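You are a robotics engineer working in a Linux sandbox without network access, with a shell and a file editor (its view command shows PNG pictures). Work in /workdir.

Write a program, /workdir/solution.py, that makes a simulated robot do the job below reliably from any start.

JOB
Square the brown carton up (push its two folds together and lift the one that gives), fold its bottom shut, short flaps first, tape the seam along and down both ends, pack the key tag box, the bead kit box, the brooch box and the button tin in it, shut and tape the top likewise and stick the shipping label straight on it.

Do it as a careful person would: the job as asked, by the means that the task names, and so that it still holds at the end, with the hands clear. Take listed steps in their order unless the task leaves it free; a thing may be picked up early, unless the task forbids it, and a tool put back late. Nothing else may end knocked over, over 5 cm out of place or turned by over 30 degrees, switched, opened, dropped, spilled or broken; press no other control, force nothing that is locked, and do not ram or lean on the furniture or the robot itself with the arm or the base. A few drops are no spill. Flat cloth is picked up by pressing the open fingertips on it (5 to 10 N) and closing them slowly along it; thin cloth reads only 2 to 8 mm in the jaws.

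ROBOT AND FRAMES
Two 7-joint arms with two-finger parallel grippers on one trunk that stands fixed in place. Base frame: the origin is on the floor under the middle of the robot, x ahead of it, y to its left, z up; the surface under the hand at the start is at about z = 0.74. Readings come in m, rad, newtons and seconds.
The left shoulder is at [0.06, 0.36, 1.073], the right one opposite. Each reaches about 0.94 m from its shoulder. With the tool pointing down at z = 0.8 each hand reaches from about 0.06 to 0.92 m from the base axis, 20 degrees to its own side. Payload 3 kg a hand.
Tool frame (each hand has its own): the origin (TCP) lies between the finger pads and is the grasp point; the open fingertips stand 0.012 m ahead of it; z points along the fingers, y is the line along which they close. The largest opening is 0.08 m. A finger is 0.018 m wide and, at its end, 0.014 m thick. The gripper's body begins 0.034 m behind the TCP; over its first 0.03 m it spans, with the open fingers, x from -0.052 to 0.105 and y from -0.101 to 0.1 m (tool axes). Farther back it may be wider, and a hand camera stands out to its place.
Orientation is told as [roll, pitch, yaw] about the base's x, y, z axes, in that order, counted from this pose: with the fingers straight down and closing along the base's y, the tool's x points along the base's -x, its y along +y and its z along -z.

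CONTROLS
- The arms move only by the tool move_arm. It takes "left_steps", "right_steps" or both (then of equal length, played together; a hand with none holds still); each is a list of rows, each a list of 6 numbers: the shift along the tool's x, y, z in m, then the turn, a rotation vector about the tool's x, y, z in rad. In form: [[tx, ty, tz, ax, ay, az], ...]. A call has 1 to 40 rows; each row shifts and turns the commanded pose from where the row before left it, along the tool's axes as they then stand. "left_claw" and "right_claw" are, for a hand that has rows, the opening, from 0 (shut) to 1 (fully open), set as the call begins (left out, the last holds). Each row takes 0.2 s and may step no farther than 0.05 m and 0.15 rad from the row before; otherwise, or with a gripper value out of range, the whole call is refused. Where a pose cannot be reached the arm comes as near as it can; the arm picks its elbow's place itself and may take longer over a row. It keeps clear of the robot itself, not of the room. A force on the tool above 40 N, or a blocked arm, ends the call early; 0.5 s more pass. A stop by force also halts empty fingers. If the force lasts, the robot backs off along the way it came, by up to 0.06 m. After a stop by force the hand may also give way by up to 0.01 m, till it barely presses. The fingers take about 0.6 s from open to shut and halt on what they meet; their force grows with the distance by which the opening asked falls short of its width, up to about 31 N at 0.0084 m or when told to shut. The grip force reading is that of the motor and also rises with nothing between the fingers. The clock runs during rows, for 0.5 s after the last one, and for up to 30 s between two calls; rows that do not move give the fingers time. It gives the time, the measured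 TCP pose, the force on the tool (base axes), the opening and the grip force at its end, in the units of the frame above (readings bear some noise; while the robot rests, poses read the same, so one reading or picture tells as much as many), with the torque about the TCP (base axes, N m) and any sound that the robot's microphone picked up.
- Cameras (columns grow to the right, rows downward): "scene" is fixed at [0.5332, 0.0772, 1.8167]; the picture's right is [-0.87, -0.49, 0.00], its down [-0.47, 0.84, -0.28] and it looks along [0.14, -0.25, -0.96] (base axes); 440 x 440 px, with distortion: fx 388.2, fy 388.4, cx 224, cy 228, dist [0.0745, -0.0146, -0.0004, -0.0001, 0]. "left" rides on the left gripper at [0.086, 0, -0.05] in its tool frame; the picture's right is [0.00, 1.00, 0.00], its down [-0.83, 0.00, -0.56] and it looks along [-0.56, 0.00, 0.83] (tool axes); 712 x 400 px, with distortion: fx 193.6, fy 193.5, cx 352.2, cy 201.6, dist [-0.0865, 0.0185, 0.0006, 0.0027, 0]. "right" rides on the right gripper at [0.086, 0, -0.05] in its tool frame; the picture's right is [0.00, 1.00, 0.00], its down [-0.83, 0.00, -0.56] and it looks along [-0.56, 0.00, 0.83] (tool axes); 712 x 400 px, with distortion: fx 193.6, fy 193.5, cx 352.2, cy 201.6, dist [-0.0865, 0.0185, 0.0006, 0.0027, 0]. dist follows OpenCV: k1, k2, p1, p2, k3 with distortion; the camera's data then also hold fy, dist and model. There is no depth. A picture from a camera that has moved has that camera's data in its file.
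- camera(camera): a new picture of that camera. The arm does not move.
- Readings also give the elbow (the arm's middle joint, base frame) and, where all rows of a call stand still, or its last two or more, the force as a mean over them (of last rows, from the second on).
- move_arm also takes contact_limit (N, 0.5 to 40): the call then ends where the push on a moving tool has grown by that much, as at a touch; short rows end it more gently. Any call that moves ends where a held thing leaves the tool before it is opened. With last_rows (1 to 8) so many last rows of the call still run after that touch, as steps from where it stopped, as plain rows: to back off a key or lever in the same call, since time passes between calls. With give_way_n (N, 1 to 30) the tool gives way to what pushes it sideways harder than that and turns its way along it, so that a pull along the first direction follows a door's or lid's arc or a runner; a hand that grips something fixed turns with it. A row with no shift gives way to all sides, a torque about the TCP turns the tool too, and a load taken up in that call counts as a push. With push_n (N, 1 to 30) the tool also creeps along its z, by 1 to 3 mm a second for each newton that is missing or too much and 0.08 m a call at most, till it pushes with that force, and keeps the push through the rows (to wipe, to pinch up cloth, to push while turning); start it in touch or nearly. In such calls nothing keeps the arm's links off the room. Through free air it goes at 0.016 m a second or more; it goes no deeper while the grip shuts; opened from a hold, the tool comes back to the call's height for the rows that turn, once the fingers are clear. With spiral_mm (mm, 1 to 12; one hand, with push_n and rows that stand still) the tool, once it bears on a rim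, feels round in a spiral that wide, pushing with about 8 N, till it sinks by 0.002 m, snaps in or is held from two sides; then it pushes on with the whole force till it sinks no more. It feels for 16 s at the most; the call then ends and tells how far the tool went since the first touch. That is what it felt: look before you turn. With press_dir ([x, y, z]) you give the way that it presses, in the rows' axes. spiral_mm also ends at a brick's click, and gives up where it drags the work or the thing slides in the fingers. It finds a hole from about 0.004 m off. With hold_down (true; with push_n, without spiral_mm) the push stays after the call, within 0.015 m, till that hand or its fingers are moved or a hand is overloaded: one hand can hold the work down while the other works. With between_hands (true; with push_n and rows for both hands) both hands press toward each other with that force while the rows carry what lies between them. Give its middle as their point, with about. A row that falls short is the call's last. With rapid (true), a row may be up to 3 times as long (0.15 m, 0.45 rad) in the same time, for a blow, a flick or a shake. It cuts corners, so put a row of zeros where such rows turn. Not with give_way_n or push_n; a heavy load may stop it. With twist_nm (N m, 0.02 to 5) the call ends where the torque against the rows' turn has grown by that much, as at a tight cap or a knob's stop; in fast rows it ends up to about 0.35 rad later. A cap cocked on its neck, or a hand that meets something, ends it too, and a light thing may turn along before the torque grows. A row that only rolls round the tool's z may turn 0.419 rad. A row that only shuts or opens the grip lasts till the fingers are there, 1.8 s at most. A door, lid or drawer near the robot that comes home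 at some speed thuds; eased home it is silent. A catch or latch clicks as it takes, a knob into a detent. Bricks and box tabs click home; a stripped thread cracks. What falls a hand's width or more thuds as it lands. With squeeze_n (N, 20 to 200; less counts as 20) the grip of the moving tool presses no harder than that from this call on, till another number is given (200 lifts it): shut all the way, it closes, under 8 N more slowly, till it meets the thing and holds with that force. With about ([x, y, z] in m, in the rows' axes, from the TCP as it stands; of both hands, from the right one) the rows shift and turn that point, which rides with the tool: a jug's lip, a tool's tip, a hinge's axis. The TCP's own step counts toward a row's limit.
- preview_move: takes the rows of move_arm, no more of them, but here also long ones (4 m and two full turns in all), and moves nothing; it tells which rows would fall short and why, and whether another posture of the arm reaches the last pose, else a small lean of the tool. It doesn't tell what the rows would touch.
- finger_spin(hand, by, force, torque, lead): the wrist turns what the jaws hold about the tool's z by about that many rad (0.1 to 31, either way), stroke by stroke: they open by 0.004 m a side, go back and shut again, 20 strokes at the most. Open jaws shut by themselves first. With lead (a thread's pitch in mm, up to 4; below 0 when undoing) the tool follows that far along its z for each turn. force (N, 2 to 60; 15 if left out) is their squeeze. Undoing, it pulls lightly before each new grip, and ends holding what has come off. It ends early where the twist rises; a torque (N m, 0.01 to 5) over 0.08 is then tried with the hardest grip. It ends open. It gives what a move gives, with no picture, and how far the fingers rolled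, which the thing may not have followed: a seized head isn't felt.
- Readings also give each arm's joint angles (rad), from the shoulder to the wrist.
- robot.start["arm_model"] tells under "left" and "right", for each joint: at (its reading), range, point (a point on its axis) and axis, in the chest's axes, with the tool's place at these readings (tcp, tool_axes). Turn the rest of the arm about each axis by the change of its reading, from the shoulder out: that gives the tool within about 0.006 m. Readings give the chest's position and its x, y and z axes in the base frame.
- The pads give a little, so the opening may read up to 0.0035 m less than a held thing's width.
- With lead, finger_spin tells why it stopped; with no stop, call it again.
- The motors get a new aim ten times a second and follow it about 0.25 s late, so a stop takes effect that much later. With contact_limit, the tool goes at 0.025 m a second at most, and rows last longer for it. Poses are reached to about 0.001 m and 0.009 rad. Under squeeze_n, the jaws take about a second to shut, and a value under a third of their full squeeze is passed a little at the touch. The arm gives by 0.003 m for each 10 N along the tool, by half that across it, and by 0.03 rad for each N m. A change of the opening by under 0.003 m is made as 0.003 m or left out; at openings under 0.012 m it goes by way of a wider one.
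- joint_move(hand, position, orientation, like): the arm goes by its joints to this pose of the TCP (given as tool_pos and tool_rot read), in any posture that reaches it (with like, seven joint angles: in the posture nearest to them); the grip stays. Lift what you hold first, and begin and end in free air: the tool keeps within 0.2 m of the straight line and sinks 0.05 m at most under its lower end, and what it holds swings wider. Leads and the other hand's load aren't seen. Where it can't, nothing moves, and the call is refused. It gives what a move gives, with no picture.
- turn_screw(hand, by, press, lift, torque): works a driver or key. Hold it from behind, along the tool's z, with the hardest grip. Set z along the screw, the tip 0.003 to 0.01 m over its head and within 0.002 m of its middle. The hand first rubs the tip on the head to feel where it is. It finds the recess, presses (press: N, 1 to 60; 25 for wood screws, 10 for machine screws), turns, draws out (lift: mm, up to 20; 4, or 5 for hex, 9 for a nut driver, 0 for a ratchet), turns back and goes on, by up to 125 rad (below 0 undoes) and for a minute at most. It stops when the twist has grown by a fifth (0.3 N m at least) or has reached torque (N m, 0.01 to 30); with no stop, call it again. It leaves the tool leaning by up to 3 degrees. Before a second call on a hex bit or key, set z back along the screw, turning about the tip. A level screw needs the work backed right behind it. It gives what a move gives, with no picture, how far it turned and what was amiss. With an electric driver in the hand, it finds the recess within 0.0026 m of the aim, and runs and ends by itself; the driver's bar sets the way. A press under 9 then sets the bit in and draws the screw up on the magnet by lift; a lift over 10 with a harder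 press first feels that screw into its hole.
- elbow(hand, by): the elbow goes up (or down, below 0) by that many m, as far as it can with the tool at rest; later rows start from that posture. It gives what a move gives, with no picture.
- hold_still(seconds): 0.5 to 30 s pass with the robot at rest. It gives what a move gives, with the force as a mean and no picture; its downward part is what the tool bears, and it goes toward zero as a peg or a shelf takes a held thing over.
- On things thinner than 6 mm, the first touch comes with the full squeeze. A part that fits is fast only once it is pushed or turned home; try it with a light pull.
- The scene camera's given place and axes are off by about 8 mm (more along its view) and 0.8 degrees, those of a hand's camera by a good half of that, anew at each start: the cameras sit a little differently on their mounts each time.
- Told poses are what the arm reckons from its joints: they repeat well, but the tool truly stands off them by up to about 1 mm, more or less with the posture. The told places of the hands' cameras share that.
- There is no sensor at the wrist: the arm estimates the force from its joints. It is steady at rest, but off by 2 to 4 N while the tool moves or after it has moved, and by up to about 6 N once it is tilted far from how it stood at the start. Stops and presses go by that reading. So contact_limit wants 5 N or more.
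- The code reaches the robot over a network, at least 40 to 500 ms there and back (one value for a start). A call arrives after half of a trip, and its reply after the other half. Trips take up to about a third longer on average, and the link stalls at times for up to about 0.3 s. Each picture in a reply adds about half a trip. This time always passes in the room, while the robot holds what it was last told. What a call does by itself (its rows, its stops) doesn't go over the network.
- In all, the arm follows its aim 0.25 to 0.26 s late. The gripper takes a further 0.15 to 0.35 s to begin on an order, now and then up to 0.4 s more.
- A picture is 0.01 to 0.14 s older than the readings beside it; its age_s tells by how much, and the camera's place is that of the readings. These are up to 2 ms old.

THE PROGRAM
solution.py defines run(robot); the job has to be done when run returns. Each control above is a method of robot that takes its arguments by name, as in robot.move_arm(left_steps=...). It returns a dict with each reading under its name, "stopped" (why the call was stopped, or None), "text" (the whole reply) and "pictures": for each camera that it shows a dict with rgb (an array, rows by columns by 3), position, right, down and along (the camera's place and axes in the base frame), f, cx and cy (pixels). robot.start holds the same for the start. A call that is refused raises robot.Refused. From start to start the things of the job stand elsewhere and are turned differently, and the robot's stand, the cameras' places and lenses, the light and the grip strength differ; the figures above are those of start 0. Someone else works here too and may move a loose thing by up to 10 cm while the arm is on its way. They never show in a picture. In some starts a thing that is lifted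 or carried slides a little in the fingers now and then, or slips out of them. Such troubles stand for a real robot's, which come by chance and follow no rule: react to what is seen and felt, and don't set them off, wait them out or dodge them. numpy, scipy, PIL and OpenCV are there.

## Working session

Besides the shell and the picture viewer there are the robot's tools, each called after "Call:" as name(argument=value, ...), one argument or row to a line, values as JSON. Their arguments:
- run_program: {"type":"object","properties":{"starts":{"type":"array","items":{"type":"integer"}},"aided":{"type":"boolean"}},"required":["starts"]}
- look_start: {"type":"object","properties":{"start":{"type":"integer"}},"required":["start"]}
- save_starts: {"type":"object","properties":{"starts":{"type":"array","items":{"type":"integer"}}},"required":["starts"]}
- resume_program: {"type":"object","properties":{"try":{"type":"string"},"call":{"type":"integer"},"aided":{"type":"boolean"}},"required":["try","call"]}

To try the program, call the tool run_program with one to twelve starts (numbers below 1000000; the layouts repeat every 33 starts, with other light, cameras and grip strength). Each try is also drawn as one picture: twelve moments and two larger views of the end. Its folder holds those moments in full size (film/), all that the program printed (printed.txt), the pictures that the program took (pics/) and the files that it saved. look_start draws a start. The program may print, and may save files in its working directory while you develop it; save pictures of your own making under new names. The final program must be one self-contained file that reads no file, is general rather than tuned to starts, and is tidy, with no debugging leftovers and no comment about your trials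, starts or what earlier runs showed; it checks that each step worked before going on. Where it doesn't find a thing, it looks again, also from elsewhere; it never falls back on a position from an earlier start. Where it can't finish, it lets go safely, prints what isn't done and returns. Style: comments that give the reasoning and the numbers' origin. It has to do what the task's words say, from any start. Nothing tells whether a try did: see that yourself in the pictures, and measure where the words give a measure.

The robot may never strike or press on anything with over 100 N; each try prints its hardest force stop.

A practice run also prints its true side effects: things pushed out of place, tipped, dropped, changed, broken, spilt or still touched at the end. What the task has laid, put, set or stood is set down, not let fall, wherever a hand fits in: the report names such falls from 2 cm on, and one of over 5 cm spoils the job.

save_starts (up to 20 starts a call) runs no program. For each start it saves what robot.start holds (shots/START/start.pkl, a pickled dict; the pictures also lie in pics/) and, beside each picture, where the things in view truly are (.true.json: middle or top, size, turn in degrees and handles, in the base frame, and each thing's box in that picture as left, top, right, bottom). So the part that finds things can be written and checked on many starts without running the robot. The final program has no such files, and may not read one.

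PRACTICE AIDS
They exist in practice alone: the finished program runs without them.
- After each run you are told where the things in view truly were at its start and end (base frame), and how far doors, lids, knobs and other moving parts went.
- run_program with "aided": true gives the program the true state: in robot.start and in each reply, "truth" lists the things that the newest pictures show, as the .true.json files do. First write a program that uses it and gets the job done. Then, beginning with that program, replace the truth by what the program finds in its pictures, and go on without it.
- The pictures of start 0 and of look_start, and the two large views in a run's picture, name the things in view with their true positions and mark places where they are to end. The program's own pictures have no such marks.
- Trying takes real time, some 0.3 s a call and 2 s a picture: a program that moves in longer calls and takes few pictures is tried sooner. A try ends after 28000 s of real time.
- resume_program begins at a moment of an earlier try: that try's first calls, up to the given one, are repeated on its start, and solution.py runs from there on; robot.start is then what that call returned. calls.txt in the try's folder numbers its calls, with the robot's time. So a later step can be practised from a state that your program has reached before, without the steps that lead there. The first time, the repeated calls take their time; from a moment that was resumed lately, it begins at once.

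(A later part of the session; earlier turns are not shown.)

```bash
cd /workdir; sed -n 430,911p src/e_job.py
```

```text
    def square_up(self):
        if self.flat is None:
            return

        def plan(flat):
            stages = [fold_poses(flat, angle, 0.003) for angle in range(0, 136, 5)]
            return {hand: [raised(fold_poses(flat, 0, -0.012)[hand], 0.1)] + together(stages)[hand][:number]
                    for hand, number in (('left', 22), ('right', 28))}
        flat = self.approach('flat carton', self.see_flat, self.flat, plan)
        move, across = self.arms.move, flat[:3, 0]

        def lifted(press):
            poses = fold_poses(flat, 0, press)
            return {**poses, 'left': shifted(poses['left'], UP * 0.04 + across * 0.002)}

        def opened(angle, rise=0.):
            return fold_poses(flat, angle, np.interp(angle, (14, 35), (0.009, 0.004)), rise)

        def right_alone(angles, press, down):
            return {'right': [fold_poses(flat, angle, press, down=down)['right'] for angle in angles]}

        beside = fold_poses(flat, 0, -0.012)
        move({hand: [raised(T, 0.03), raised(T, 0.004)] for hand, T in beside.items()},
             opening={hand: 0.04 for hand in HANDS}, step=0.012, dwell=1)
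        move(beside, step=0.001)        # the fingertips come down to the table itself
        move(fold_poses(flat, 0, 0.007), step=0.002)
        # Lifting the left fold by 0.04 m while the folds are pushed together makes the tube spring open.
        move(lifted(0.007), step=0.006)
        # It takes up to 25 N and a moment. The arms give way, so 0.016 m on each side are about 31 N.
        move(lifted(0.016), step=0.001, dwell=8)
        move(together([opened(14, 10), opened(18, 5), opened(22)]), step=0.004)
        move(together([opened(angle) for angle in range(25, 71, 5)]), step=0.01, spin=3)
        move(together([fold_poses(flat, angle, 0.006, down=0.003) for angle in range(75, 106, 5)]), step=0.006)
        # The creases spring back, so the right hand goes on alone to 137 degrees; then the tube rests square.
        move(right_alone([105], 0.006, 0.005), step=0.003)
        left = self.arms.aim['left']
        move({'left': [shifted(left, 0.02 * (UP - across)), shifted(left, 0.15 * UP - 0.13 * across)]}, step=0.02)
        move(right_alone(range(110, 131, 5), 0.002, 0.005), step=0.008)
        move(right_alone((135, 137), 0.002, 0.004), step=0.004)
        move(right_alone(range(130, 79, -5), 0, 0.003), step=0.012)
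        self.flat, self.box = None, rolled(raised(flat, SIDE), 90)
        move({'right': shifted(self.arms.aim['right'], 0.03 * across + 0.06 * UP)}, step=0.01)
        self.measure_box()

    def roll(self, box, goal, along):
        """Clamps the box by its ends, gives it a quarter turn in the air and sets it down at `goal`."""
        paths = {}
        for hand in HANDS:
            choices = roll_paths(hand, box, goal, along)
            paths[hand] = choices[self.arms.easiest(hand, choices)]
        self.arms.prepare_all(paths, self.site)

        def go(part, **options):
            self.arms.move({hand: path[part] for hand, path in paths.items()}, **options)
        go(0, opening={hand: 0.035 for hand in HANDS})
        go(1, step=0.006)
        go(slice(2, -2), step=0.02, spin=5)
        go(slice(-2, None), step=0.008)
        self.arms.move({hand: shifted(path[-1], 0.15 * UP + 0.02 * OUTWARD[hand] * goal[:3, 0])
                        for hand, path in paths.items()})

    def stand_up(self):
        if self.box[2, 2] < 0.5:
            goal = level(*self.site, ON_FLAPS, WORK_YAW)
            self.roll(self.box, goal, 0.02)
            self.box = goal
            self.measure_box()

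    def turn_over(self):
        if not self.bottom:
            self.spin(WORK_YAW - heading(self.box[:3, 0]))
            goal = rolled(level(*self.site, TABLE + SIDE, WORK_YAW), 90)
            self.roll(rolled(self.box, 180), raised(goal, 0.002), -0.02)
            self.box, self.bottom, self.flaps = goal, 90, np.zeros(4)
            self.measure_box()
        if self.box[2, 2] < 0.5:
            goal = level(*self.site, ON_BOTTOM, WORK_YAW)
            self.roll(self.box, raised(goal, 0.003), 0.035)
            self.box = goal
            self.measure_box()

    def fold(self):
        self.retire('left')
        for number, flap in enumerate(FLAPS):
            # The short flaps must lie under the long ones, and those must be alike, or pressing them shifts the box.
            short = FLAPS[flap][0]
            for tries in count():
                if self.flaps[number] >= (72 if short else 36):
                    break
                if tries == 4:
                    raise Trouble('the %s flap does not stay down' % flap)
                self.arms.prepare('right', [flap_pose(self.box, flap, angle) for angle in (0, 45, 90, 0)])
                if short and self.flaps[number] > 30:
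                    self.crease(flap)
                else:
                    self.stroke(flap, self.flaps[number])
                self.measure_box(['right'])

    def stroke(self, flap, seen):
        """Presses on a flap's edge and takes it round till it lies level. It springs half of the way back."""
        arms = self.arms
        for first in (seen, seen - 14, seen + 14):      # the fingertips are as wide as 14 degrees of the edge's way
            path = [flap_pose(self.box, flap, angle) for angle in sweep(first, 90, 6)]
            arms.move({'right': raised(path[0], 0.02)}, opening={'right': 0 if FLAPS[flap][0] else 0.05})
            free = arms.force('right')[2]
            arms.move({'right': path[0]}, step=0.005)
            # An upright flap answers with 5 N or more; one that leans in gives way, but can't be missed.
            if seen > 25 or arms.force('right')[2] > free + 3:
                break
            arms.move({'right': raised(path[0], 0.02)})
        else:
            raise Trouble('the edge of the %s flap is not felt' % flap)
        self.expect([flap], 45)
        # A flap that has been bent the other way needs time to take the new bend.
        if arms.move({'right': path[1:]}, step=0.012, dwell=20 * bool(first), contact_limit=25):
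            if flap == 'far':       # a short flap is in its way; inside the box's outline that doesn't show
                self.expect(['right', 'left'], 45)
            raise Trouble('the %s flap is blocked' % flap)
        back = [flap_pose(self.box, flap, angle) for angle in (78, 66, 54, 42, 30)]
        arms.move({'right': back + [raised(back[-1], 0.025)]}, step=0.02)

    def crease(self, flap):
        """Bends a short flap far into the box and pinches its crease, so that it stays down under the long ones."""
        def on_face(angles):
            # The inner finger presses, first with its outer edge and then with its inner one; the other passes the wall.
            return [flap_pose(self.box, flap, angle, *((0.042, 0.036) if angle <= 90 else (0.028, 0.022)))
                    for angle in angles]
        move, first = self.arms.move, on_face([30])[0]
        move({'right': [raised(first, 0.05), first]}, opening={'right': 0.044}, step=0.02)
        move({'right': on_face([*sweep(36, 90, 9), 100, 110, 120])}, step=0.012)
        if self.arms.force('right')[2] > 20:
            raise Trouble('a finger has come down on the rim')
        self.flaps[list(FLAPS).index(flap)] = 88
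        with suppress(Slipped):     # the flap passes between the fingers, which feels like a thing that is lost
            move({'right': raised(flap_pose(self.box, flap, 90, 0.0033), -0.0165)}, opening={'right': 0.012})
        self.robot.hold_still(seconds=5)
        move({'right': on_face([120])}, opening={'right': 0.044}, dwell=1)
        move({'right': on_face([100, 80, 60])}, step=0.02)

    def spin(self, by):
        """Slides the box round between both hands. They take it by its ends or its sides, as their range allows."""
        for _ in range(6):
            if abs(by) < 4:
                return
            yaw = heading(self.box[:3, 0])
            first = wrap(yaw - np.mean(SPIN_RANGE) + 5 * np.sign(by), 90) + np.mean(SPIN_RANGE) - 5 * np.sign(by)
            reach = SIDE if round((first - yaw) / 90) % 2 else END
            part = np.clip(first + by, *SPIN_RANGE) - first
            way = [level(*(self.box[:2, 3] + share * (self.site - self.box[:2, 3])), self.box[2, 3], first + share * part)
                   for share in sweep(0, 1, 6 / abs(part))]

            def both(frames, beyond, height=0.):
                return {hand: [raised(spin_pose(hand, frame, reach + beyond), height) for frame in frames] for hand in HANDS}
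            self.arms.prepare_all({hand: both(way[:1], 0.04, 0.1)[hand] + both(way, 0)[hand] for hand in HANDS}, self.site)
            self.arms.move(both(way[:1], 0.01, 0.07), opening={hand: 0.06 for hand in HANDS})
            self.arms.move(both(way[:1], 0.01), step=0.012)
            self.arms.move(both(way[:1], -0.005), step=0.005)
            self.arms.move(both(way, -0.005), step=0.02, spin=6)
            self.arms.move(both(way[-1:], 0.01), step=0.01)
            self.arms.move(both(way[-1:], 0.015, 0.07), step=0.015)
            # The box's x stays toward the right hand, so a half turn swaps the flaps' names.
            self.box = level(*way[-1][:3, 3], wrap(yaw + part + 90, 180) - 90)
            if abs(wrap(yaw + part + 90)) > 90:
                self.flaps = self.flaps[[1, 0, 3, 2]]
            by -= part + wrap(heading(self.measure_box()[:3, 0]) - yaw - part, 180)
        raise Trouble('the carton does not turn')

    # ------------------------------------------------------------ tape

    def tape(self):
        """The wrist can't take the gun round both corners, so each half is taped from its own end, overlapping."""
        if self.gun_state != 'at home':
            self.fetch_gun()
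            self.measure_box()
        for tries in count():
            bare = [hand for hand in HANDS if not taped(self.views.values(), self.box, OUTWARD[hand])]
            if not bare:
                return
            if tries == 3:
                raise Trouble('the tape does not hold')
            self.spin(TAPE_YAW - heading(self.box[:3, 0]) - 180 * ('right' not in bare))
            self.arms.prepare('right', [raised(self.gun, 0.17) @ GUN_GRIP, self.gun @ GUN_GRIP])
            self.arms.prepare('left', [hold_pose(self.box, 0.08), hold_pose(self.box, 0)])
            self.arms.move({'left': hold_pose(self.box, 0.07)}, opening={'left': 0.08})
            self.arms.move({'left': hold_pose(self.box, -0.007)}, step=0.008)
            self.take_gun()
            self.run_tape()
            self.put_gun()
            self.arms.move({'left': hold_pose(self.box, 0.07)}, step=0.015)
            self.retire('left')
            self.measure_box(['right'])

    def ways_to_tape(self, gun):
        """The gun is lifted, swung round over free table and tipped on its edge on the way to the box."""
        work = tape_way(self.box)
        ways = [[raised(gun, 0.27), level(0.7, -0.45, 1.08, heading(gun[:3, 0]) + by),
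                 raised(work[0], max(0, 1.05 - (work[0] @ GUN_GRIP)[2, 3]))] for by in (-70, -35, 0, 30, 60)]
        return [[T @ GUN_GRIP for T in way + work + way[::-1]] for way in ways]

    def take_gun(self):
        """Takes the gun up and brings it over the box's end, by the easiest of the ways."""
        chosen = []

        def plan(gun):
            tool = gun @ GUN_GRIP
            paths = [[raised(tool, 0.17), tool] + way + [tool] for way in self.ways_to_tape(gun)]
            chosen[:] = paths[self.arms.easiest('right', paths)]
            return {'right': chosen}
        gun = self.approach('tape gun', lambda views: find_gun(views, self.table), self.gun, plan)
        if distance(gun, self.gun) > 0.025:
            self.gun = gun      # someone has given it another place
        self.grip_gun(gun @ GUN_GRIP, 'in use')
        self.arms.move({'right': chosen[2:5]}, step=0.03, spin=6)
        self.arms.swivel('right', chosen[5:-3])

    def grip_gun(self, tool, state):
        self.arms.move({'right': backed(tool, 0.06)}, opening={'right': 0.08})
        self.arms.move({'right': tool}, step=0.012)
        self.gun_state = state
        self.arms.grip({'right': 0}, squeeze_n=200)
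        if not self.arms.holds('right'):
            raise Trouble('the tape gun is not in the hand')
        self.arms.move({'right': raised(tool, 0.03)}, step=0.01)

    def run_tape(self):
        way, along, arms = [gun @ GUN_GRIP for gun in tape_way(self.box)], self.box[:3, 0], self.arms
        arms.sounds = ''
        # The tape's end takes from about 6 N on, and then the tape is heard coming off the roll.
        for force in (8, 11, 14):
            arms.move({'right': way[:2]}, step=0.02)
            self.feel('right', -along, force, 0.0007, 0.03)
            arms.move({'right': raised(arms.aim['right'], 0.047)}, step=0.005)
            if 'rip' in arms.sounds:
                break
            arms.move({'right': shifted(arms.aim['right'], 0.03 * along)}, step=0.01)
        else:
            raise Trouble('the tape does not take')
        arms.move({'right': way[2:5]}, step=0.012, spin=5)
        self.feel('right', -UP, 8, 0.0004, 0.02)
        self.expect(FLAPS, 90)
        arms.move({'right': shifted(arms.aim['right'], -along * (END + 0.003))}, step=0.008)
        arms.move({'right': [raised(arms.aim['right'], 0.02), way[-1]]}, step=0.015)

    def put_gun(self):
        """Goes back by a way that the arm can follow from its present posture, or else changes that."""
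        arms, tool = self.arms, self.gun @ GUN_GRIP
        ways = [way[-3:] for way in self.ways_to_tape(self.gun)]
        if distance(arms.aim['right'], tool) < 0.3:
            ways = [[raised(tool, max(0.1, arms.aim['right'][2, 3] - tool[2, 3]))]]
        with suppress(Hindered):
            arms.move({'right': max(ways, key=lambda way: arms.ease_now('right', way + [tool]))}, step=0.03, spin=6)
            arms.swivel('right', [tool])
        if angle_between(arms.aim['right'], tool) > 1 or arms.ease_now('right', [tool]) < 0:
            arms.prepare('right', [raised(tool, 0.17), tool])
        arms.move({'right': [raised(tool, 0.1), raised(tool, 0.015)]}, step=0.02)
        self.set_down([raised(tool, -0.002)], 'right')
        self.gun_state = 'at home'
        arms.move({'right': raised(tool, 0.15)}, opening={'right': 0.05}, step=0.02)

    def fetch_gun(self):
        """Brings the gun back from wherever and however it has fallen, till it is seen lying in its place."""
        arms, near = self.arms, at(self.box, (0.3, 0, 0))[:2]
        # Here it swings round clear of everything, and at this heading the arm can tip it up farthest.
        spare = level(self.front + 0.2, -0.48, TABLE + GUN_MIDDLE, -90)
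        self.retire('left')
        for _ in range(8):
            gun = self.locate('tape gun', find_fallen_gun, 'right', [near, self.gun[:2, 3], self.site], 0.46)
            if distance(gun, self.gun) < 0.015 and angle_between(gun, self.gun) < 10:
                self.gun_state = 'at home'
                return
            path = self.way_home(gun, spare)
            if path is None:
                self.rake(gun, unit((spare - gun)[:3, 3] * (1, 1, 0)))
                near = self.arms.aim['right'][:2, 3]
                continue
            self.missed.append(inv(gun) @ path[1])
            arms.prepare('right', path, [self.bulk()])
            arms.move({'right': path[0]})
            self.grip_gun(path[1], 'astray')
            self.missed = []
            arms.move({'right': path[2:-2] + [raised(path[-2], 0.02)]}, step=0.025, spin=6)
            self.set_down([raised(path[-2], -0.015)], 'right')
            near = (path[-2] @ inv(path[1]) @ gun)[:2, 3]
            arms.move({'right': path[-1]}, opening={'right': 0.08}, step=0.01)
        raise Trouble('the tape gun does not come back to its place')

    def way_home(self, gun, spare):
        """The hand's path with the fallen gun, if there is one. It is carried low unless something is in the way."""
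        things = self.leaflet + [(raised(self.box, -FLAP), (END, SIDE, TOP + FLAP)), (pose(), (2, 2, TABLE))]

        def room(tools):
            return clearance(np.vstack([at(T, hand_points(0.08)) for T in tools]), things)

        def drawback(choice):
            # Best are a flat laying down, a grip near the roll's middle and an upright hand.
            grip, laid = choice
            return (laid[2, 3] - 0.1 * laid[2, 2] + 0.3 * np.linalg.norm(grip[:3, 3] - ROLL) + 0.03 * (gun @ grip)[2, 2]
                    + sum(np.allclose(grip, missed) for missed in self.missed))

        def descent(grip):
            return hand_boxes(densify([Arms.overhead('right', backed(gun @ grip, 0.08)), backed(gun @ grip, 0.08)]))
        grips = [grip for grip in gun_grips() if clearance(gun_points(gun), descent(grip)) > 0]
        choices = [(grip, laid) for grip, laid in product(grips, laying_poses(self.gun, spare))
                   if (laid @ grip)[2, 2] < 0
                   and room([backed(T @ grip, back) for T in (gun, laid) for back in (0, 0.06)]) > 0.003]
        for grip, laid in sorted(choices, key=drawback):
            for height in (max(gun[2, 3], laid[2, 3]) + 0.04, 1.02):
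                way = [pose((*place[:2, 3], height), T[:3, :3])
                       for place, T in ((gun, gun), (spare, gun), (spare, laid), (laid, laid))]
                path = [backed(gun @ grip, 0.08)] + [T @ grip for T in [gun, *way, laid]] + [backed(laid @ grip, 0.06)]
                free = min(room(densify(path[2:-2])), clearance(np.vstack([gun_points(T) for T in densify(way)]), things))
                if free > -0.005 and self.arms.ease('right', path, [self.bulk()]) > 0.1:
                    return path
        return None

    def rake(self, gun, way):
        """Draws the gun nearer by pressing on its roll. A leaning hand reaches 0.13 m farther than an upright one."""
        top = vec(*at(gun, ROLL)[:2], gun_shape(gun)[1][:, 2].max())
        touch = placed(top, leaning(40, unit((top - SHOULDER['right'])[:2])), TIP)
        path = [shifted(touch, 0.06 * (UP + way)), raised(touch, 0.02), raised(touch, 0.005)]
        self.arms.prepare('right', path + [shifted(touch, 0.1 * way)], [self.bulk()])
        self.arms.move({'right': path}, opening={'right': 0}, step=0.015)
        self.feel('right', -UP, 10, 0.0004, 0.025)
        nearer = shifted(self.arms.aim['right'], 0.1 * way)
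        self.arms.move({'right': [nearer, raised(nearer, 0.05)]}, step=0.008)

    # ------------------------------------------------------------ packing

    def bend_near_flap(self, there, back, opening):
        """The left hand takes the near flap along one path and lets it go along the other, while the right
        hand holds the box by pressing on the right flap's edge."""
        move, brace = self.arms.move, [brace_pose(self.box, height) for height in (0.03, 0.004)]
        self.retire('left')
        self.arms.prepare('right', brace, hand_boxes([Arms.overhead('left', there[0])] + there[::4] + back[::4]))
        move({'right': brace}, opening={'right': 0.07}, step=0.02)
        self.feel('right', -UP, 20, 0.0004, 0.022)
        self.arms.prepare('left', there + back)
        move({'left': there[0]}, opening={'left': opening}, step=0.03)
        move({'left': there[1:]}, step=0.007, dwell=25)
        move({'left': back}, step=0.015)
        self.retire('left')
        move({'right': brace_pose(self.box, 0.04)}, step=0.015)
        self.measure_box()

    def pack(self):
        if self.goods and self.flaps[3] > -55:
            # Bent to 125 degrees outward, the near flap rests about 70 degrees open.
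            out = [opening_pose(self.box, angle) for angle in sweep(self.flaps[3], -125, 7)]
            back = [opening_pose(self.box, angle) for angle in sweep(-125, -75, 7)]
            self.expect(['near'], -72)
            self.bend_near_flap([raised(out[0], 0.025)] + out, back + [raised(back[-1], 0.05)], 0.04)
            if self.flaps[3] > -55:
                raise Trouble('the near flap does not stay open')
        if self.goods:
            self.look_into_box()
            self.settle()
        for name, *how in PACKING:
            if name in self.goods:
                self.put_in(name, *how)
                self.look_into_box()
                if name in self.goods:
                    raise Trouble('the %s is not in the box' % name)
        if self.flaps[3] < -35:
            angles = sweep(self.flaps[3] - 30, 10, 10)
            under = raising_pose(self.box, angles[0], 0.11)
            self.expect(['near'], -17)
            self.bend_near_flap([raised(under, 0.12), under] + [raising_pose(self.box, angle) for angle in angles],
                                [raising_pose(self.box, angle) for angle in sweep(10, -40, 10)]
                                + [raising_pose(self.box, -40, 0.13)], 0)
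            if self.flaps[3] < -35:
                raise Trouble('the near flap does not stay up')

    def look_into_box(self):
        """Strikes off the next of the goods if its colour has come into the box. Each shows 600 square mm or more."""
        self.retire('right')
        views = self.look({'left': view_pose(self.box[:3, 3], -55, 0.3, 0)}) + [self.picture('right')]
        if self.see_box(views) is None:
            raise Trouble('the carton is not in its place')
        name, before = next(iter(self.goods)), self.inside
        self.inside = {name: in_box(views[0], self.box, name) for name in self.goods}
        if before and self.inside[name] > before[name] + 250:
            del self.goods[name]

    def put_in(self, name, offset, lean, y, beneath, gap):
        height = gap + self.half[name][2] + (2 * self.half[beneath][2] if beneath else 0)

        def way_in(grasp):
            # It rises over the flaps, and toward the robot where the hand would have to stretch. It goes down
            # 0.015 m short of the far wall, whose flap stands upright, and on till it touches.
            short, tool = min(y, 0.012), self.goods[name] @ grasp
            places = [packing_pose(self.box, *place) for place in
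                      ((short, 0.24), (short, height + 0.004), (y, height), (y, 0.016))]
            spins = [level(0, 0, 0, spin) @ grasp for spin in range(0, 360, 30 if name == 'button tin' else 180)]
            return [shifted(tool, (-0.05 * (tool[0, 3] > 0.7), 0, 0.22))] + [
                min((place @ spin for spin in spins), key=lambda T: T[:3, 0] @ self.box[:3, 1]) for place in places]
        choices, move = [(offset, 0.012, lean, 0)], self.arms.move
        if self.best_grasp(name, choices, way_in)[0] < 0:
            self.put_aside(name)
        risen, over, *way = way_in(self.pick(name, choices, way_in))
        move({'left': [risen, over]}, step=0.03)
        while True:
            try:
                move({'left': raised(way[0], 0.03)}, step=0.015)
                self.set_down(way)
                break
            except Slipped:     # it has fallen straight down, and is taken up from there to be laid in its place
                move({'left': raised(way[0], 0.03)}, opening={'left': 0.08}, step=0.015, dwell=2)
                move({'left': raised(way[0], -0.012)}, step=0.0025, contact_limit=6)
                self.take_hold(name)
        free = raised(self.arms.aim['left'], 0.015)
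        move({'left': [free, raised(way[0], free[2, 3] - way[0][2, 3]), raised(over, -0.04)]}, step=0.015)

    # ------------------------------------------------------------ the label

    def clear_feeder(self):
        """Turns the box for the label, and slides it out of the way of the hand that takes that off the feeder."""
        needed = np.vstack([at(T, hand_points(0.05)) for slant in SLANTS for T in peel_path(self.label, slant)[:5]])

        def drawback(site):
            box = level(*site, ON_BOTTOM, LABEL_YAW)
            moved = np.vstack([block(T, 0, (END, SIDE, TOP)) for T in densify([self.box, box])]
                              + [at(spin_pose(hand, box, END + 0.01), hand_points(0.06)) for hand in HANDS])
            lack = (self.front + 0.095 - site[0], 0.015 - clearance(needed, [(box, (END, SIDE, TOP))]),
                    0.012 - clearance(moved, self.fixtures()))
            return 10 * np.maximum(lack, 0).sum() + np.linalg.norm(site - (0.59, -0.15))
        self.site = min((vec(x, y) for x in sweep(0.5, 0.66, 0.02) for y in sweep(-0.28, 0.06, 0.02)), key=drawback)
        self.spin(LABEL_YAW - heading(self.box[:3, 0]))

    def stick_label(self):
        if self.label is not None:
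            self.clear_feeder()
            self.lay_label()
        self.retire('left')
        self.measure_box(['right'])
        goal = self.box @ LABEL_GOAL
        label = find_stuck_label(list(self.views.values()), goal)
        self.retire('right')
        if label is None or distance(label, goal) > 0.02 or angle_between(label, goal) > 6:
            raise Trouble('the label does not lie straight on the box')

    def lay_label(self):
        goal, avoid, chosen = self.box @ LABEL_GOAL, [(self.box, (END, SIDE, TOP))], []

        def plan(label):
            paths = [peel_path(label, slant) + lay_path(goal, slant) for slant in SLANTS]
            best = self.arms.easiest('left', paths, avoid, enough=0.3)
            chosen.append(SLANTS[best])
            return {'left': paths[best]}
        self.retire('right')
        self.label = self.approach('label', lambda views: find_label(views, self.table), self.label, plan, avoid)
        move, peel, lay = self.arms.move, peel_path(self.label, chosen[-1]), lay_path(goal, chosen[-1])
        move({'left': peel[:2]}, opening={'left': 0.05}, step=0.02)
        move({'left': peel[2:5]}, step=0.006)
        with suppress(Trouble):     # the jolt of the fingers' meeting may count as a blow
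            self.arms.grip({'left': 0}, squeeze_n=200)
        move({'left': peel[5:]}, opening={'left': 0}, step=0.006)
        if on_feeder(self.picture('left'), self.label):
            raise Trouble('the label has stayed on the feeder')
        self.label = None
        move({'left': lay[:2]}, step=0.02)
        move({'left': lay[2:-2]}, step=0.005)
        # The right hand holds the label down while the left one draws its fingers off, and then presses it all on.
        self.arms.prepare('right', [rub_pose(goal, 0.16, 0.06), rub_pose(goal, 0.04, 0)], hand_boxes(lay[-3:]))
        move({'right': rub_pose(goal, 0.16, 0.06)}, opening={'right': 0.04})
        move({'right': [rub_pose(goal, 0.04, 0.03), rub_pose(goal, 0.04, 0.005)]}, step=0.012)
        height = 0.005 - self.feel('right', -UP, 7, 0.0004, 0.02)
        self.arms.grip({'left': 0.012})
        move({'left': lay[-2]}, step=0.004)
        move({'left': lay[-1]}, step=0.015)
        self.retire('left')
        presses = [rub_pose(goal, x, z) for x in sweep(0.02, -0.048, 0.018) for z in (0.012, height, height, 0.012)]
        move({'right': [rub_pose(goal, 0.04, 0.012)] + presses}, step=0.006)


def run(robot):
    job = Job(robot)
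    steps = job.steps()
    for number, (name, step) in enumerate(steps):
        if not job.attempt(name, step):
            print('Not done: %s.' % ', '.join(name for name, _ in steps[number:]))
            return
    print('The carton is packed, taped and labelled.')
```

```bash
cd /workdir; cat src/d_eyes.py
```

```text
# ---------------------------------------------------------------- seeing
# A colour is told by its tint: the logarithms of red over green and of blue over green, less the table's.
# That takes out shade and the camera's colour cast. The tints below were measured on the things.

TINTS = {'table': (0, 0), 'white': (0.125, -0.13), 'brown': (0.34, -0.445), 'green': (-0.15, -0.23),
         'purple': (0.29, 0.23), 'pink': (0.45, 0.01), 'yellow': (0.23, -0.545), 'red': (1.13, -0.23),
         'orange': (0.58, -1.12)}
CELL = 0.005
GRID = np.stack(np.meshgrid(np.arange(0.3, 1.1, CELL), np.arange(-0.85, 0.6, CELL), indexing='ij'), -1)
PADS = vec(0, 0.0325, 0.1018)           # the middle between the open fingers' pads in a rightly set camera's frame
CUBE = np.array([(x, y, z) for x in (-1, 1) for y in (-1, 1) for z in (-1, 1)])


def cell_of(place):
    return tuple(np.round((place - GRID[0, 0]) / CELL).astype(int))


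def block(frame, middle, half):
    return at(frame, middle + CUBE * half)


def drum(frame, middle, radius, half):
    return at(frame, [middle + vec(radius * cosd(a), radius * sind(a), z) for a in range(0, 360, 15)
                      for z in (-half, half)])


def carton_shape(box, skew=0., upper=(0, 0, 0, 0), lower=(0, 0, 0, 0)):
    """The walls and flaps, with the end walls turned by `skew` and the flaps folded in by those angles."""
    panels, across = [], vec(sind(skew), cosd(skew), 0)
    for (x, y), *folds in zip(FLAPS.values(), upper, lower):
        middle = vec(x * (END - CARD / 2), 0, 0) + y * (SIDE - CARD / 2) * across
        along, half = (across, SIDE) if x else (vec(1, 0, 0), END)
        outward = np.cross(along, UP) * (x or -y)
        panels.append(block(box @ pose(middle, axes(UP, along)), 0, (half, CARD / 2, HGT / 2)))
        for fold, up in zip(folds, (UP, -UP)):
            flap = pose(middle + up * HGT / 2, axes(up * cosd(fold) - outward * sind(fold), along))
            panels.append(block(box @ flap, UP * FLAP / 2, (half - CARD, CARD / 2, FLAP / 2)))
    return panels


def flat_shape(flat):
    """The walls, and the flaps, which are a little narrower. It rests 2 degrees open, which lifts the right fold."""
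    fold, crease, gap = (LEN + WID) / 2, (LEN - WID) / 2, WID * sind(2)
    return [at(flat, [(x, y, z) for y in (-half, half) for x, z in (
        (-fold - beyond, 0), (-fold - beyond, 2 * CARD), (-crease, 2 * CARD + gap), (fold + beyond, 2 * CARD + gap),
        (fold + beyond, gap), (crease, 0))]) for beyond, half in ((0.002, HGT / 2), (-0.001, HGT / 2 + FLAP))]


def gun_shape(gun):
    """Handle, roll, the bright plate under them, and the roller with the tape that runs to it."""
    plate = ((-0.042, -0.032), (-0.042, 0.024), (0.068, 0.024), (0.15, -0.046), (0.145, -0.055))
    return [block(gun, HANDLE, (0.0665, 0.011, 0.014)), drum(gun, ROLL, ROLL_RADIUS, 0.025),
            at(gun, [(x, y, z) for x, y in plate for z in (-0.029, -0.027)]),
            np.vstack([drum(gun, ROLLER, ROLLER_RADIUS, 0.027), block(gun, (0.05, -0.04, 0), (0, 0.005, 0.025))])]


class View:
    """A picture from a hand's camera."""

    def __init__(self, hand, picture, mounts, table=None):
        self.hand, self.mounts, self.found = hand, mounts, {}
        self.told = pose(picture['position'], axes(picture['along'], picture['right']))
        self.focal, self.middle = vec(picture['f'], picture['fy']), vec(picture['cx'], picture['cy'])
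        self.lens = picture['dist']
        logs = np.log(cv2.GaussianBlur(np.asarray(picture['rgb'], np.float32), (0, 0), 0.7) + 4)
        colours = np.dstack([logs[..., 0] - logs[..., 1], logs[..., 2] - logs[..., 1], logs.mean(2)])
        if table is None:
            # The table is the bluest of what fills much of the middle of the work area.
            seen = self.read(colours, self.pixels(np.insert(GRID[52:110, 50:250], 2, TABLE, 2))).reshape(-1, 3)
            seen = seen[np.isfinite(seen[:, 0])]
            table = np.median(seen[seen[:, 1] - seen[:, 0] > np.median(seen[:, 1] - seen[:, 0])], 0)
        self.table, self.tint, self.light = table, (colours - table)[..., :2], np.exp(colours[..., 2] - table[2])

    def bearings(self, points, mounts=None):
        """Where the points lie on a plane 1 m before the camera."""
        mount = (mounts or self.mounts)[self.hand]
        local = at(inv(self.told @ placed(PADS + mount[:3], Rotation.from_rotvec(mount[3:]).as_matrix(), PADS)), points)
        return local[..., :2] / np.maximum(local[..., 2:], 1e-3)

    def pixels(self, points, mounts=None):
        x, y = np.moveaxis(self.bearings(points, mounts), -1, 0)
        k1, k2, p1, p2, k3 = self.lens
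        r2 = x * x + y * y
        gain = 1 + r2 * (k1 + r2 * (k2 + r2 * k3))
        return self.middle + self.focal * np.stack([x * gain + 2 * p1 * x * y + p2 * (r2 + 2 * x * x),
                                                    y * gain + 2 * p2 * x * y + p1 * (r2 + 2 * y * y)], -1)

    @staticmethod
    def read(image, pixels):
        """The image's values at a table of pixels; not a number outside it."""
        return cv2.remap(np.asarray(image, np.float32), np.clip(pixels, -9, 9999).astype(np.float32), None,
                         cv2.INTER_LINEAR, borderValue=(np.nan,) * 4)

    def shows(self, colour):
        """Where the picture is nearer to that colour than to any other."""
        if not self.found:
            nearest = np.argmin([((self.tint - tint) ** 2).sum(2) for tint in TINTS.values()], 0)
            self.found = {name: nearest == i for i, name in enumerate(TINTS)}
            # Black has any tint. It is told from shade by being less than half as bright as things near it.
            self.found['black'] = self.light < 0.42 * ndimage.maximum_filter(self.light, 41)
        return self.found[colour]

    def toward(self, *colours):
        """How far each pixel lies on the way from the table's colour to one of those."""
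        return np.max([self.tint @ vec(*TINTS[name]) / np.sum(np.square(TINTS[name])) for name in colours], 0)

    def outline(self, solids):
        """Points on the outline of convex solids, as weights of their corners, and the outward directions."""
        corners, first = np.vstack(solids), np.cumsum([0] + [len(solid) for solid in solids])
        plane = self.bearings(corners) * self.focal
        hulls = [n + cv2.convexHull(plane[n:m].astype(np.float32), returnPoints=False)[:, 0]
                 for n, m in zip(first, first[1:])]
        begin, end = np.concatenate(hulls), np.concatenate([np.roll(hull, -1) for hull in hulls])
        lengths = np.linalg.norm(plane[end] - plane[begin], axis=1) + 1e-9
        outward = (plane[end] - plane[begin])[:, ::-1] * (1, -1) / lengths[:, None]
        counts = np.minimum(np.round(lengths / 4), 60).astype(int)
        edge = np.repeat(np.arange(len(begin)), counts)
        share = ((np.arange(len(edge)) - np.repeat(np.cumsum(counts) - counts, counts) + 0.5) / counts[edge])[:, None]
        ends = np.eye(len(corners))[begin[edge]], np.eye(len(corners))[end[edge]]
        weights = (1 - share) * ends[0] + share * ends[1]
        # A point is on the outline if the place 1.5 pixels outside it lies in no solid.
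        beyond = (self.bearings(weights @ corners) * self.focal + 1.5 * outward[edge]) @ outward.T
        beyond -= (plane[begin] * outward).sum(1)
        free = (np.maximum.reduceat(beyond, np.cumsum([0] + [len(hull) for hull in hulls[:-1]]), 1) > 0).all(1)
        way = self.pixels((weights + 0.01 * (ends[1] - ends[0])) @ corners) - self.pixels(weights @ corners)
        return weights[free], (way[:, ::-1] * (1, -1) / np.linalg.norm(way + 1e-12, axis=1)[:, None])[free]

    def edges(self, solids, evidence, reach):
        """Seeks the edge, where `evidence` falls from 1 to 0, within `reach` steps of each outline point. A step
        is a pixel, or 0.002 m where that is more. Gives the points' weights, their outward steps, by how many
        of those the edges lie out, and how many were sought."""
        weights, outward = self.outline(solids)
        if not len(weights):
            return weights, outward, np.zeros(0), 0
        points, steps = weights @ np.vstack(solids), np.arange(-reach - 3, reach + 4)
        zoom = np.maximum(1, 0.002 * self.focal[0] / np.linalg.norm(points - self.told[:3, 3], axis=1))[:, None]
        profile = self.read(evidence, self.pixels(points)[:, None] + (outward * zoom)[:, None] * steps[:, None])
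        stretch = np.lib.stride_tricks.sliding_window_view(profile, 6, 1)
        inner, here, after, outer = stretch[..., :3].max(2), stretch[..., 2], stretch[..., 3], stretch[..., 3:].min(2)
        half = (inner + outer) / 2
        crossing = (inner > 0.65) & (here >= half) & (after < half) & (outer < 0.3 * np.maximum(inner, 1))
        offsets = np.where(crossing, steps[2:-3] + (here - half) / np.where(crossing, here - after, 1), np.inf)
        offsets = offsets[np.arange(len(offsets)), np.abs(offsets).argmin(1)]
        hit = np.isfinite(offsets)
        return weights[hit], (outward / zoom)[hit], offsets[hit], np.isfinite(profile[:, reach + 3]).sum()


def fit(views, evidence, shape, guess, doubt, reaches=(16, 10, 6, 4, 3, 2), calibrate=False):
    """Changes the numbers `guess`, each uncertain by its `doubt`, till the outline of shape(numbers) lies on the
    edges in the views. Gives the numbers and the share of the outline that lies within a pixel of an edge.
    One more number is fitted, the fringe that blur adds to an outline, and on demand the cameras' mounts."""
    mounts, size = views[0].mounts, len(guess)
    if calibrate:
        guess, doubt = np.r_[(guess, *mounts.values())], np.r_[doubt, np.tile(np.repeat((0.0002, 0.006), 3), 2)]
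    guess, doubt = np.r_[guess, 0], np.r_[doubt, 0.2]
    numbers, support = guess, 0.

    def mounted(trial):
        return dict(zip(HANDS, trial[size:-1].reshape(2, 6))) if calibrate else mounts

    def outwardness(trial):
        corners = np.vstack(shape(trial[:size]))
        return trial[-1] + np.concatenate([(view.pixels(weights @ corners, mounted(trial)) * outward).sum(1)
                                           for view, (weights, outward, _, _) in zip(views, found)])

    for reach in reaches:
        solids = shape(numbers[:size])
        found = [view.edges(solids, image, reach) for view, image in zip(views, evidence)]
        offsets, before = np.concatenate([edges[2] for edges in found]) - numbers[-1], outwardness(numbers)
        if len(offsets) < 8:
            return numbers[:size], 0.
        slopes = np.column_stack([(outwardness(numbers + step) - before) * 100 for step in np.diag(doubt / 100)])
        change = np.zeros(len(numbers))
        for _ in range(6):
            # Edges far off the outline belong to something else, and weigh little.
            weighted = slopes.T / (1 + ((offsets - slopes @ change) / (reach / 4)) ** 2)
            change = np.linalg.solve(weighted @ slopes + np.eye(len(numbers)),
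                                     weighted @ offsets - (numbers - guess) / doubt)
        numbers = numbers + change * doubt
        mounts.update(mounted(numbers))
        support = np.sum(np.abs(offsets - slopes @ change) < 1) / sum(edges[3] for edges in found)
    return numbers[:size], support


def best_fit(views, evidence, shape, guesses, doubt):
    tried = [fit(views, evidence, shape, guess, doubt, (16, 8, 4, 2)) for guess in guesses]
    return fit(views, evidence, shape, max(tried, key=lambda result: result[1])[0], doubt, (4, 3, 2))


def share_of(views, colours, height):
    """For each place of GRID at that height, the share of the views that show one of the colours there."""
    layers = []
    for view in views:
        pixels = view.pixels(np.insert(GRID, 2, height, 2))
        aside, down = np.moveaxis((pixels - view.middle) / view.focal, -1, 0)
        hidden = (down > 0.28) & (np.abs(aside) > 0.28) | (down > 0.8)      # by the open fingers, by the hand
        hidden |= np.linalg.norm(GRID - view.told[:2, 3], axis=2) > 0.65     # too far off to tell
        layers.append(np.where(hidden, np.nan, view.read(np.any([view.shows(name) for name in colours], 0), pixels)))
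    return np.nansum(layers, 0) / np.maximum(np.isfinite(layers).sum(0), 1)


def camera_shift(views):
    """How far the camera of these views sits off its told place. What is dark in all of them is the pads of the
    open fingers, 0.08 m apart; their inner and upper edges give the middle between them."""
    light, view, corners = np.max([view.light for view in views], 0), views[0], []
    for side in (-1, 1):
        left, top = (view.middle + (88 * side - 42, 35)).astype(int)
        window = light[top:top + 100, left:left + 85]
        rows, columns = np.nonzero(largest(ndimage.binary_opening(window < 1.45 * np.percentile(window, 6), iterations=2)))
        corners.append((left + side * (side * columns).min(), top + rows.min()))
    rays = cv2.undistortPoints(((corners - view.middle) / view.focal)[:, None], np.eye(3), np.array(view.lens))[:, 0]
    shift = PADS - 0.08 / (rays[1, 0] - rays[0, 0]) * np.r_[rays.mean(0), 1]
    return shift if np.linalg.norm(shift) < 0.018 and abs(rays[1, 1] - rays[0, 1]) < 0.02 else np.zeros(3)


def largest(mask):
    parts = ndimage.label(mask)[0]
    return parts == np.bincount(parts[mask], minlength=2)[1:].argmax() + 1


def find_table(views):
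    """The places of GRID on the table. What lies on it may cut its bare surface into several parts."""
    parts = ndimage.label(ndimage.binary_opening(share_of(views, ['table'], TABLE) > 0.45, iterations=3))[0]
    bare = (parts > 0) & (np.bincount(parts.ravel())[parts] * CELL ** 2 > 0.015)
    hull = cv2.convexHull(np.argwhere(bare)[:, ::-1].astype(np.int32))
    return cv2.fillConvexPoly(np.zeros(bare.shape, np.uint8), hull, 1) > 0


def find_leaflet(views, table, label):
    """The room that the leaflet takes, as a box, if there is one. All views agree on white along its foot."""
    white = (share_of(views, ['white'], TABLE) > 0.75) & ndimage.binary_erosion(table, iterations=4)
    white &= np.linalg.norm(GRID - label[:2, 3], axis=2) > 0.16
    foot = GRID[ndimage.binary_opening(white, np.ones((2, 20)))]        # longer than any label on the goods
    if not len(foot):
        return []
    low, high = foot.min(0), foot.max(0)
    frame = pose((low[0], (low[1] + high[1]) / 2, TABLE), turn((0, 1, 0), 15))      # it leans back
    return [(frame @ pose((0.15, 0, 0.2)), (0.15, (high[1] - low[1]) / 2, 0.25))]


def patches(views, colour, height, size):
    return ndimage.gaussian_filter(share_of(views, [colour], height), 0.4 * size / CELL)


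def peaks(score, region):
    """The two or three places that score best in the region or up to 0.04 m outside it."""
    tops = (score == ndimage.maximum_filter(score, 15)) & ndimage.binary_dilation(region, iterations=8)
    best = np.argsort(-score[tops])[:3]
    return [place for place, value in zip(GRID[tops][best], score[tops][best]) if value >= 0.2 * score[tops].max()]


def located(views, evidence, shape, height, guesses, least, calibrate=False):
    """The level pose at that height in which a rigid shape fits the views, or None if it has less support than
    `least`. Many views agree less well than one, but they don't agree by chance either, so less is asked of them."""
    def placed_shape(numbers):
        return shape(level(*numbers[:2], height, numbers[2]))
    if not guesses:
        return None
    numbers, support = best_fit(views, evidence, placed_shape, guesses, (0.03, 0.03, 20))
    if calibrate and support > 0.1:
        numbers, support = fit(views, evidence, placed_shape, numbers, (0.03, 0.03, 20), calibrate=True)
    return level(*numbers[:2], height, numbers[2]) if support >= least / len(views) ** 0.25 else None


def find_flat(views, table, known=None):
    """The flat carton. When it is found for the first time, the cameras' mounts are fitted along with it."""
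    evidence = [view.toward('brown') for view in views]
    places = peaks(patches(views, 'brown', TABLE + 0.01, 0.25), table)[:1]
    flat = located(views, evidence, flat_shape, TABLE,
                   [(*place, yaw) for place in places for yaw in range(-180, 0, 15)], 0.15)
    if flat is None:
        return None

    # The dark slits between the upper flaps lie a short wall's width from the fold that gives.
    def slit_light(frame):
        points = at(frame, [[((WID - LEN) / 2 + x, y, 0.012) for x in sweep(-0.008, 0.008, 0.001)]
                            for y in (-0.11, -0.09, -0.07, 0.07, 0.09, 0.11)])
        lines = np.vstack([view.read(view.light, view.pixels(points)) for view in views])
        return np.nanmean(lines.min(1) / lines.max(1))
    flat = min((flat, flat @ level(0, 0, 0, 180)), key=slit_light if known is None else partial(angle_between, known))
    return located(views, evidence, flat_shape, TABLE, [(*flat[:2, 3], heading(flat[:3, 0]))], 0.3, known is None)


def good_shape(name, half, good):
    """The tin's side mirrors the table; only the yellow paper on its lid stands out."""
    return [drum(good, UP * half[2], 0.0235, 0.0003) if name == 'button tin' else block(good, 0, half)]


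def find_good(views, table, name, half):
    """One of the goods as it lies on the table with those half sizes."""
    colour, tin = GOODS[name][0], name == 'button tin'
    places = peaks(patches(views, colour, TABLE + 1.6 * half[2], 2 * half[0]), table)
    return located(views, [view.toward(colour) if tin else np.linalg.norm(view.tint, axis=2) / 0.24 for view in views],
                   partial(good_shape, name, half), TABLE + half[2],
                   [(*place, yaw) for place in places for yaw in range(-90, 90, 180 if tin else 20)], 0.6)


def find_fallen_good(views, table, name):
    """One of the goods however it lies or leans. It may touch others, so only its own colour counts."""
    def frame(numbers):
        return pose(numbers[:3], Rotation.from_rotvec(numbers[3:], degrees=True).as_matrix())
    colour, half = GOODS[name]
    heights = TABLE + sweep(0.02, 0.1, 0.01)
    # A patch of that colour counts for less if there is more round it, as on a wall.
    score = np.array([patches(views, colour, z, half[1]) - patches(views, colour, z, 0.15) for z in heights])
    middles = [(*place, heights[score[(slice(None), *cell_of(place))].argmax()])
               for place in peaks(score.max(0), ndimage.binary_erosion(table, iterations=10))]
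    evidence = [ndimage.gaussian_filter(1. * ndimage.binary_fill_holes(view.shows(colour)), 0.7) for view in views]
    # A box looks the same after a half turn, so turns of up to a quarter either way are enough.
    guesses = [(*middle, *spin) for middle in middles for spin in product(sweep(-72, 72, 36), repeat=3)]
    if not guesses:
        return None
    numbers, support = best_fit(views, evidence, lambda numbers: good_shape(name, half, frame(numbers)), guesses,
                                (0.02, 0.02, 0.02, 15, 15, 15))
    return frame(numbers) if support >= 0.4 else None


def find_gun(views, table):
    rolls = peaks(patches(views, 'orange', TABLE + 0.04, 0.11) * patches(views, 'red', TABLE + 0.055, 0.07), table)
    guesses = [(*(roll - (turn(UP, yaw) @ ROLL)[:2]), yaw) for roll in rolls[:1] for yaw in range(-180, 180, 15)]
    return located(views, [1.3 * view.toward('red', 'orange') for view in views], lambda gun: gun_shape(gun)[:2],
                   TABLE + GUN_MIDDLE, guesses, 0.42)


def find_fallen_gun(views, table):
    """The gun however it lies or stands. Its handle is one of the straight bars on which the views agree to be red."""
    def frame(numbers):
        return placed(numbers[:3], Rotation.from_euler('ZYX', numbers[3:], degrees=True).as_matrix(), HANDLE)
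    heights = TABLE + sweep(0.02, 0.25, 0.01)
    red = np.dstack([share_of(views, ['red', 'pink'], height) * table for height in heights])
    cells = np.argwhere(red > max(red.max() - 0.4, 0.3))
    if not len(cells):
        return None
    middles = np.c_[GRID[tuple(cells[:, :2].T)], heights[cells[:, 2]]][::len(cells) // 1500 + 1]
    reds = [ndimage.gaussian_filter(1. * view.shows('red') + view.shows('pink'), 2) for view in views]

    def redness(yaw, pitch):
        bars = middles[:, None] + np.outer(sweep(-0.06, 0.06, 0.012), frame((0, 0, 0, yaw, pitch, 0))[:3, 0])
        return np.nansum([view.read(image, view.pixels(bars)) for view, image in zip(views, reds)], (0, 2))
    ways = list(product(range(0, 180, 10), range(-60, 61, 15)))
    scores, guesses = np.array([redness(*way) for way in ways]), []
    for _ in range(3):
        way, best = np.unravel_index(scores.argmax(), scores.shape)
        (yaw, pitch), middle = ways[way], middles[best]
        guesses += [(*middle, *ahead, roll) for ahead in ((yaw, pitch), (yaw + 180, -pitch)) for roll in range(0, 360, 30)]
        scores[:, np.linalg.norm(middles - middle, axis=1) < 0.07] = 0
    # Handle and roll are found by their colours. Only the whole outline tells surely which way up they are.
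    coloured, doubt = [1.3 * view.toward('red', 'orange') for view in views], (0.02, 0.02, 0.02, 10, 10, 15)
    rough = [fit(views, coloured, lambda numbers: gun_shape(frame(numbers))[:2], guess, doubt, (16, 8, 4))[0]
             for guess in guesses]
    numbers, support = best_fit(views, [np.linalg.norm(view.tint, axis=2) / 0.24 for view in views],
                                lambda numbers: gun_shape(frame(numbers)), rough, doubt)
    return frame(numbers) if support >= 0.4 and gun_points(frame(numbers))[:, 2].min() > TABLE - 0.015 else None


def find_label(views, table):
    """The label on its feeder, with x running away from the robot: the feeder holds the near end out."""
    blank, dark = patches(views, 'white', LABEL_HEIGHT, 0.05), patches(views, 'black', LABEL_HEIGHT, 0.11)
    places = peaks(blank ** 3 * dark ** 1.5, table)
    # Closing the print up leaves a blank sheet, and the feeder has a third of the paper's brightness.
    sheets = [ndimage.grey_closing(view.light, 3) for view in views]
    evidence = [(sheet / ndimage.maximum_filter(sheet, 15) - 0.33) / 0.67 for sheet in sheets]
    return located(views, evidence, lambda frame: [block(frame, 0, (*LABEL, 0.0002))], LABEL_HEIGHT,
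                   [(*place, yaw) for place in places for yaw in range(-75, 90, 15)], 0.5)


def find_carton(views, frame_of, guess, uppers, lower):
    """The squared-up carton near the level pose `guess`; frame_of(level pose, skew) gives the box's frame, and
    `uppers` are the ways in which the upper flaps may stand, the likeliest first. Gives the level pose, the skew
    and the flaps' angles, or None."""
    def shape(numbers):
        return carton_shape(frame_of(level(*numbers[:2], guess[2, 3], numbers[2]), numbers[3]), numbers[3],
                            numbers[4:], lower)
    evidence, doubt = [view.toward('brown') for view in views], (0.03, 0.03, 15, 8, 5, 5, 5, 5)
    firsts = [np.r_[guess[:2, 3], heading(guess[:3, 0]), 0, upper] for upper in uppers]
    # A flap that stands before other card makes no difference to the outline, and then the likeliest way counts.
    tried = [fit(views, evidence, shape, first, doubt) for first in firsts]
    numbers, support = max(tried, key=lambda result: result[1] + 0.03 * (result is tried[0]))
    if support < 0.4:
        shifts = [(x, y, 0, 0, 0, 0, 0, 0) for x in sweep(-0.1, 0.1, 0.05) for y in sweep(-0.1, 0.1, 0.05)]
        numbers, support = best_fit(views, evidence, shape, [first + shift for first in firsts for shift in shifts], doubt)
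    return (level(*numbers[:2], guess[2, 3], numbers[2]), numbers[3], numbers[4:]) if support >= 0.3 else None


def taped(views, box, end):
    """Whether tape lies on both sides of that half of the seam. It is redder than the card by 0.2, except where a
    lamp is mirrored in it, which is never at the same place in two views."""
    points = at(box, [[(end * x, y, TOP) for x in sweep(0, 0.1, 0.01)] for y in (-0.008, 0.008, -0.05, 0.05)])
    reds = [view.read(view.tint[..., 0], view.pixels(points)) for view in views]
    return np.any([red[:2] > red[2:] + 0.07 for red in reds], 0).mean() > 0.85


def in_box(view, box, name):
    """How many square millimetres of the box's opening show the colour of one of the goods."""
    x, y = np.meshgrid(sweep(-0.085, 0.085, 0.001), sweep(-0.068, 0.068, 0.001))
    layer = view.read(view.shows(GOODS[name][0]), view.pixels(at(box, np.dstack([x, y, 0 * x + HGT / 2]))))
    return ndimage.binary_opening(layer > 0.5).sum()


def on_feeder(view, label):
    """Whether the label is still in its place. The bare feeder is half as bright as the table, the paper is brighter."""
    points = [[(x, y, 0) for x in sweep(-0.02, 0.05, 0.005)] for y in sweep(-0.03, 0.03, 0.005)]
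    return np.nanmedian(view.read(view.light, view.pixels(at(label, points)))) > 0.8


def find_stuck_label(views, goal):
    """The label on the box. Paper and print are bluer than card and tape."""
    card, paper = TINTS['brown'][1], TINTS['white'][1]
    return located(views, [np.clip((view.tint[..., 1] - card) / (paper - card), 0, 1) for view in views],
                   lambda frame: [block(frame, 0, (*LABEL, 0.0002))], goal[2, 3], [(*goal[:2, 3], heading(goal[:3, 0]))], 0.5)
```

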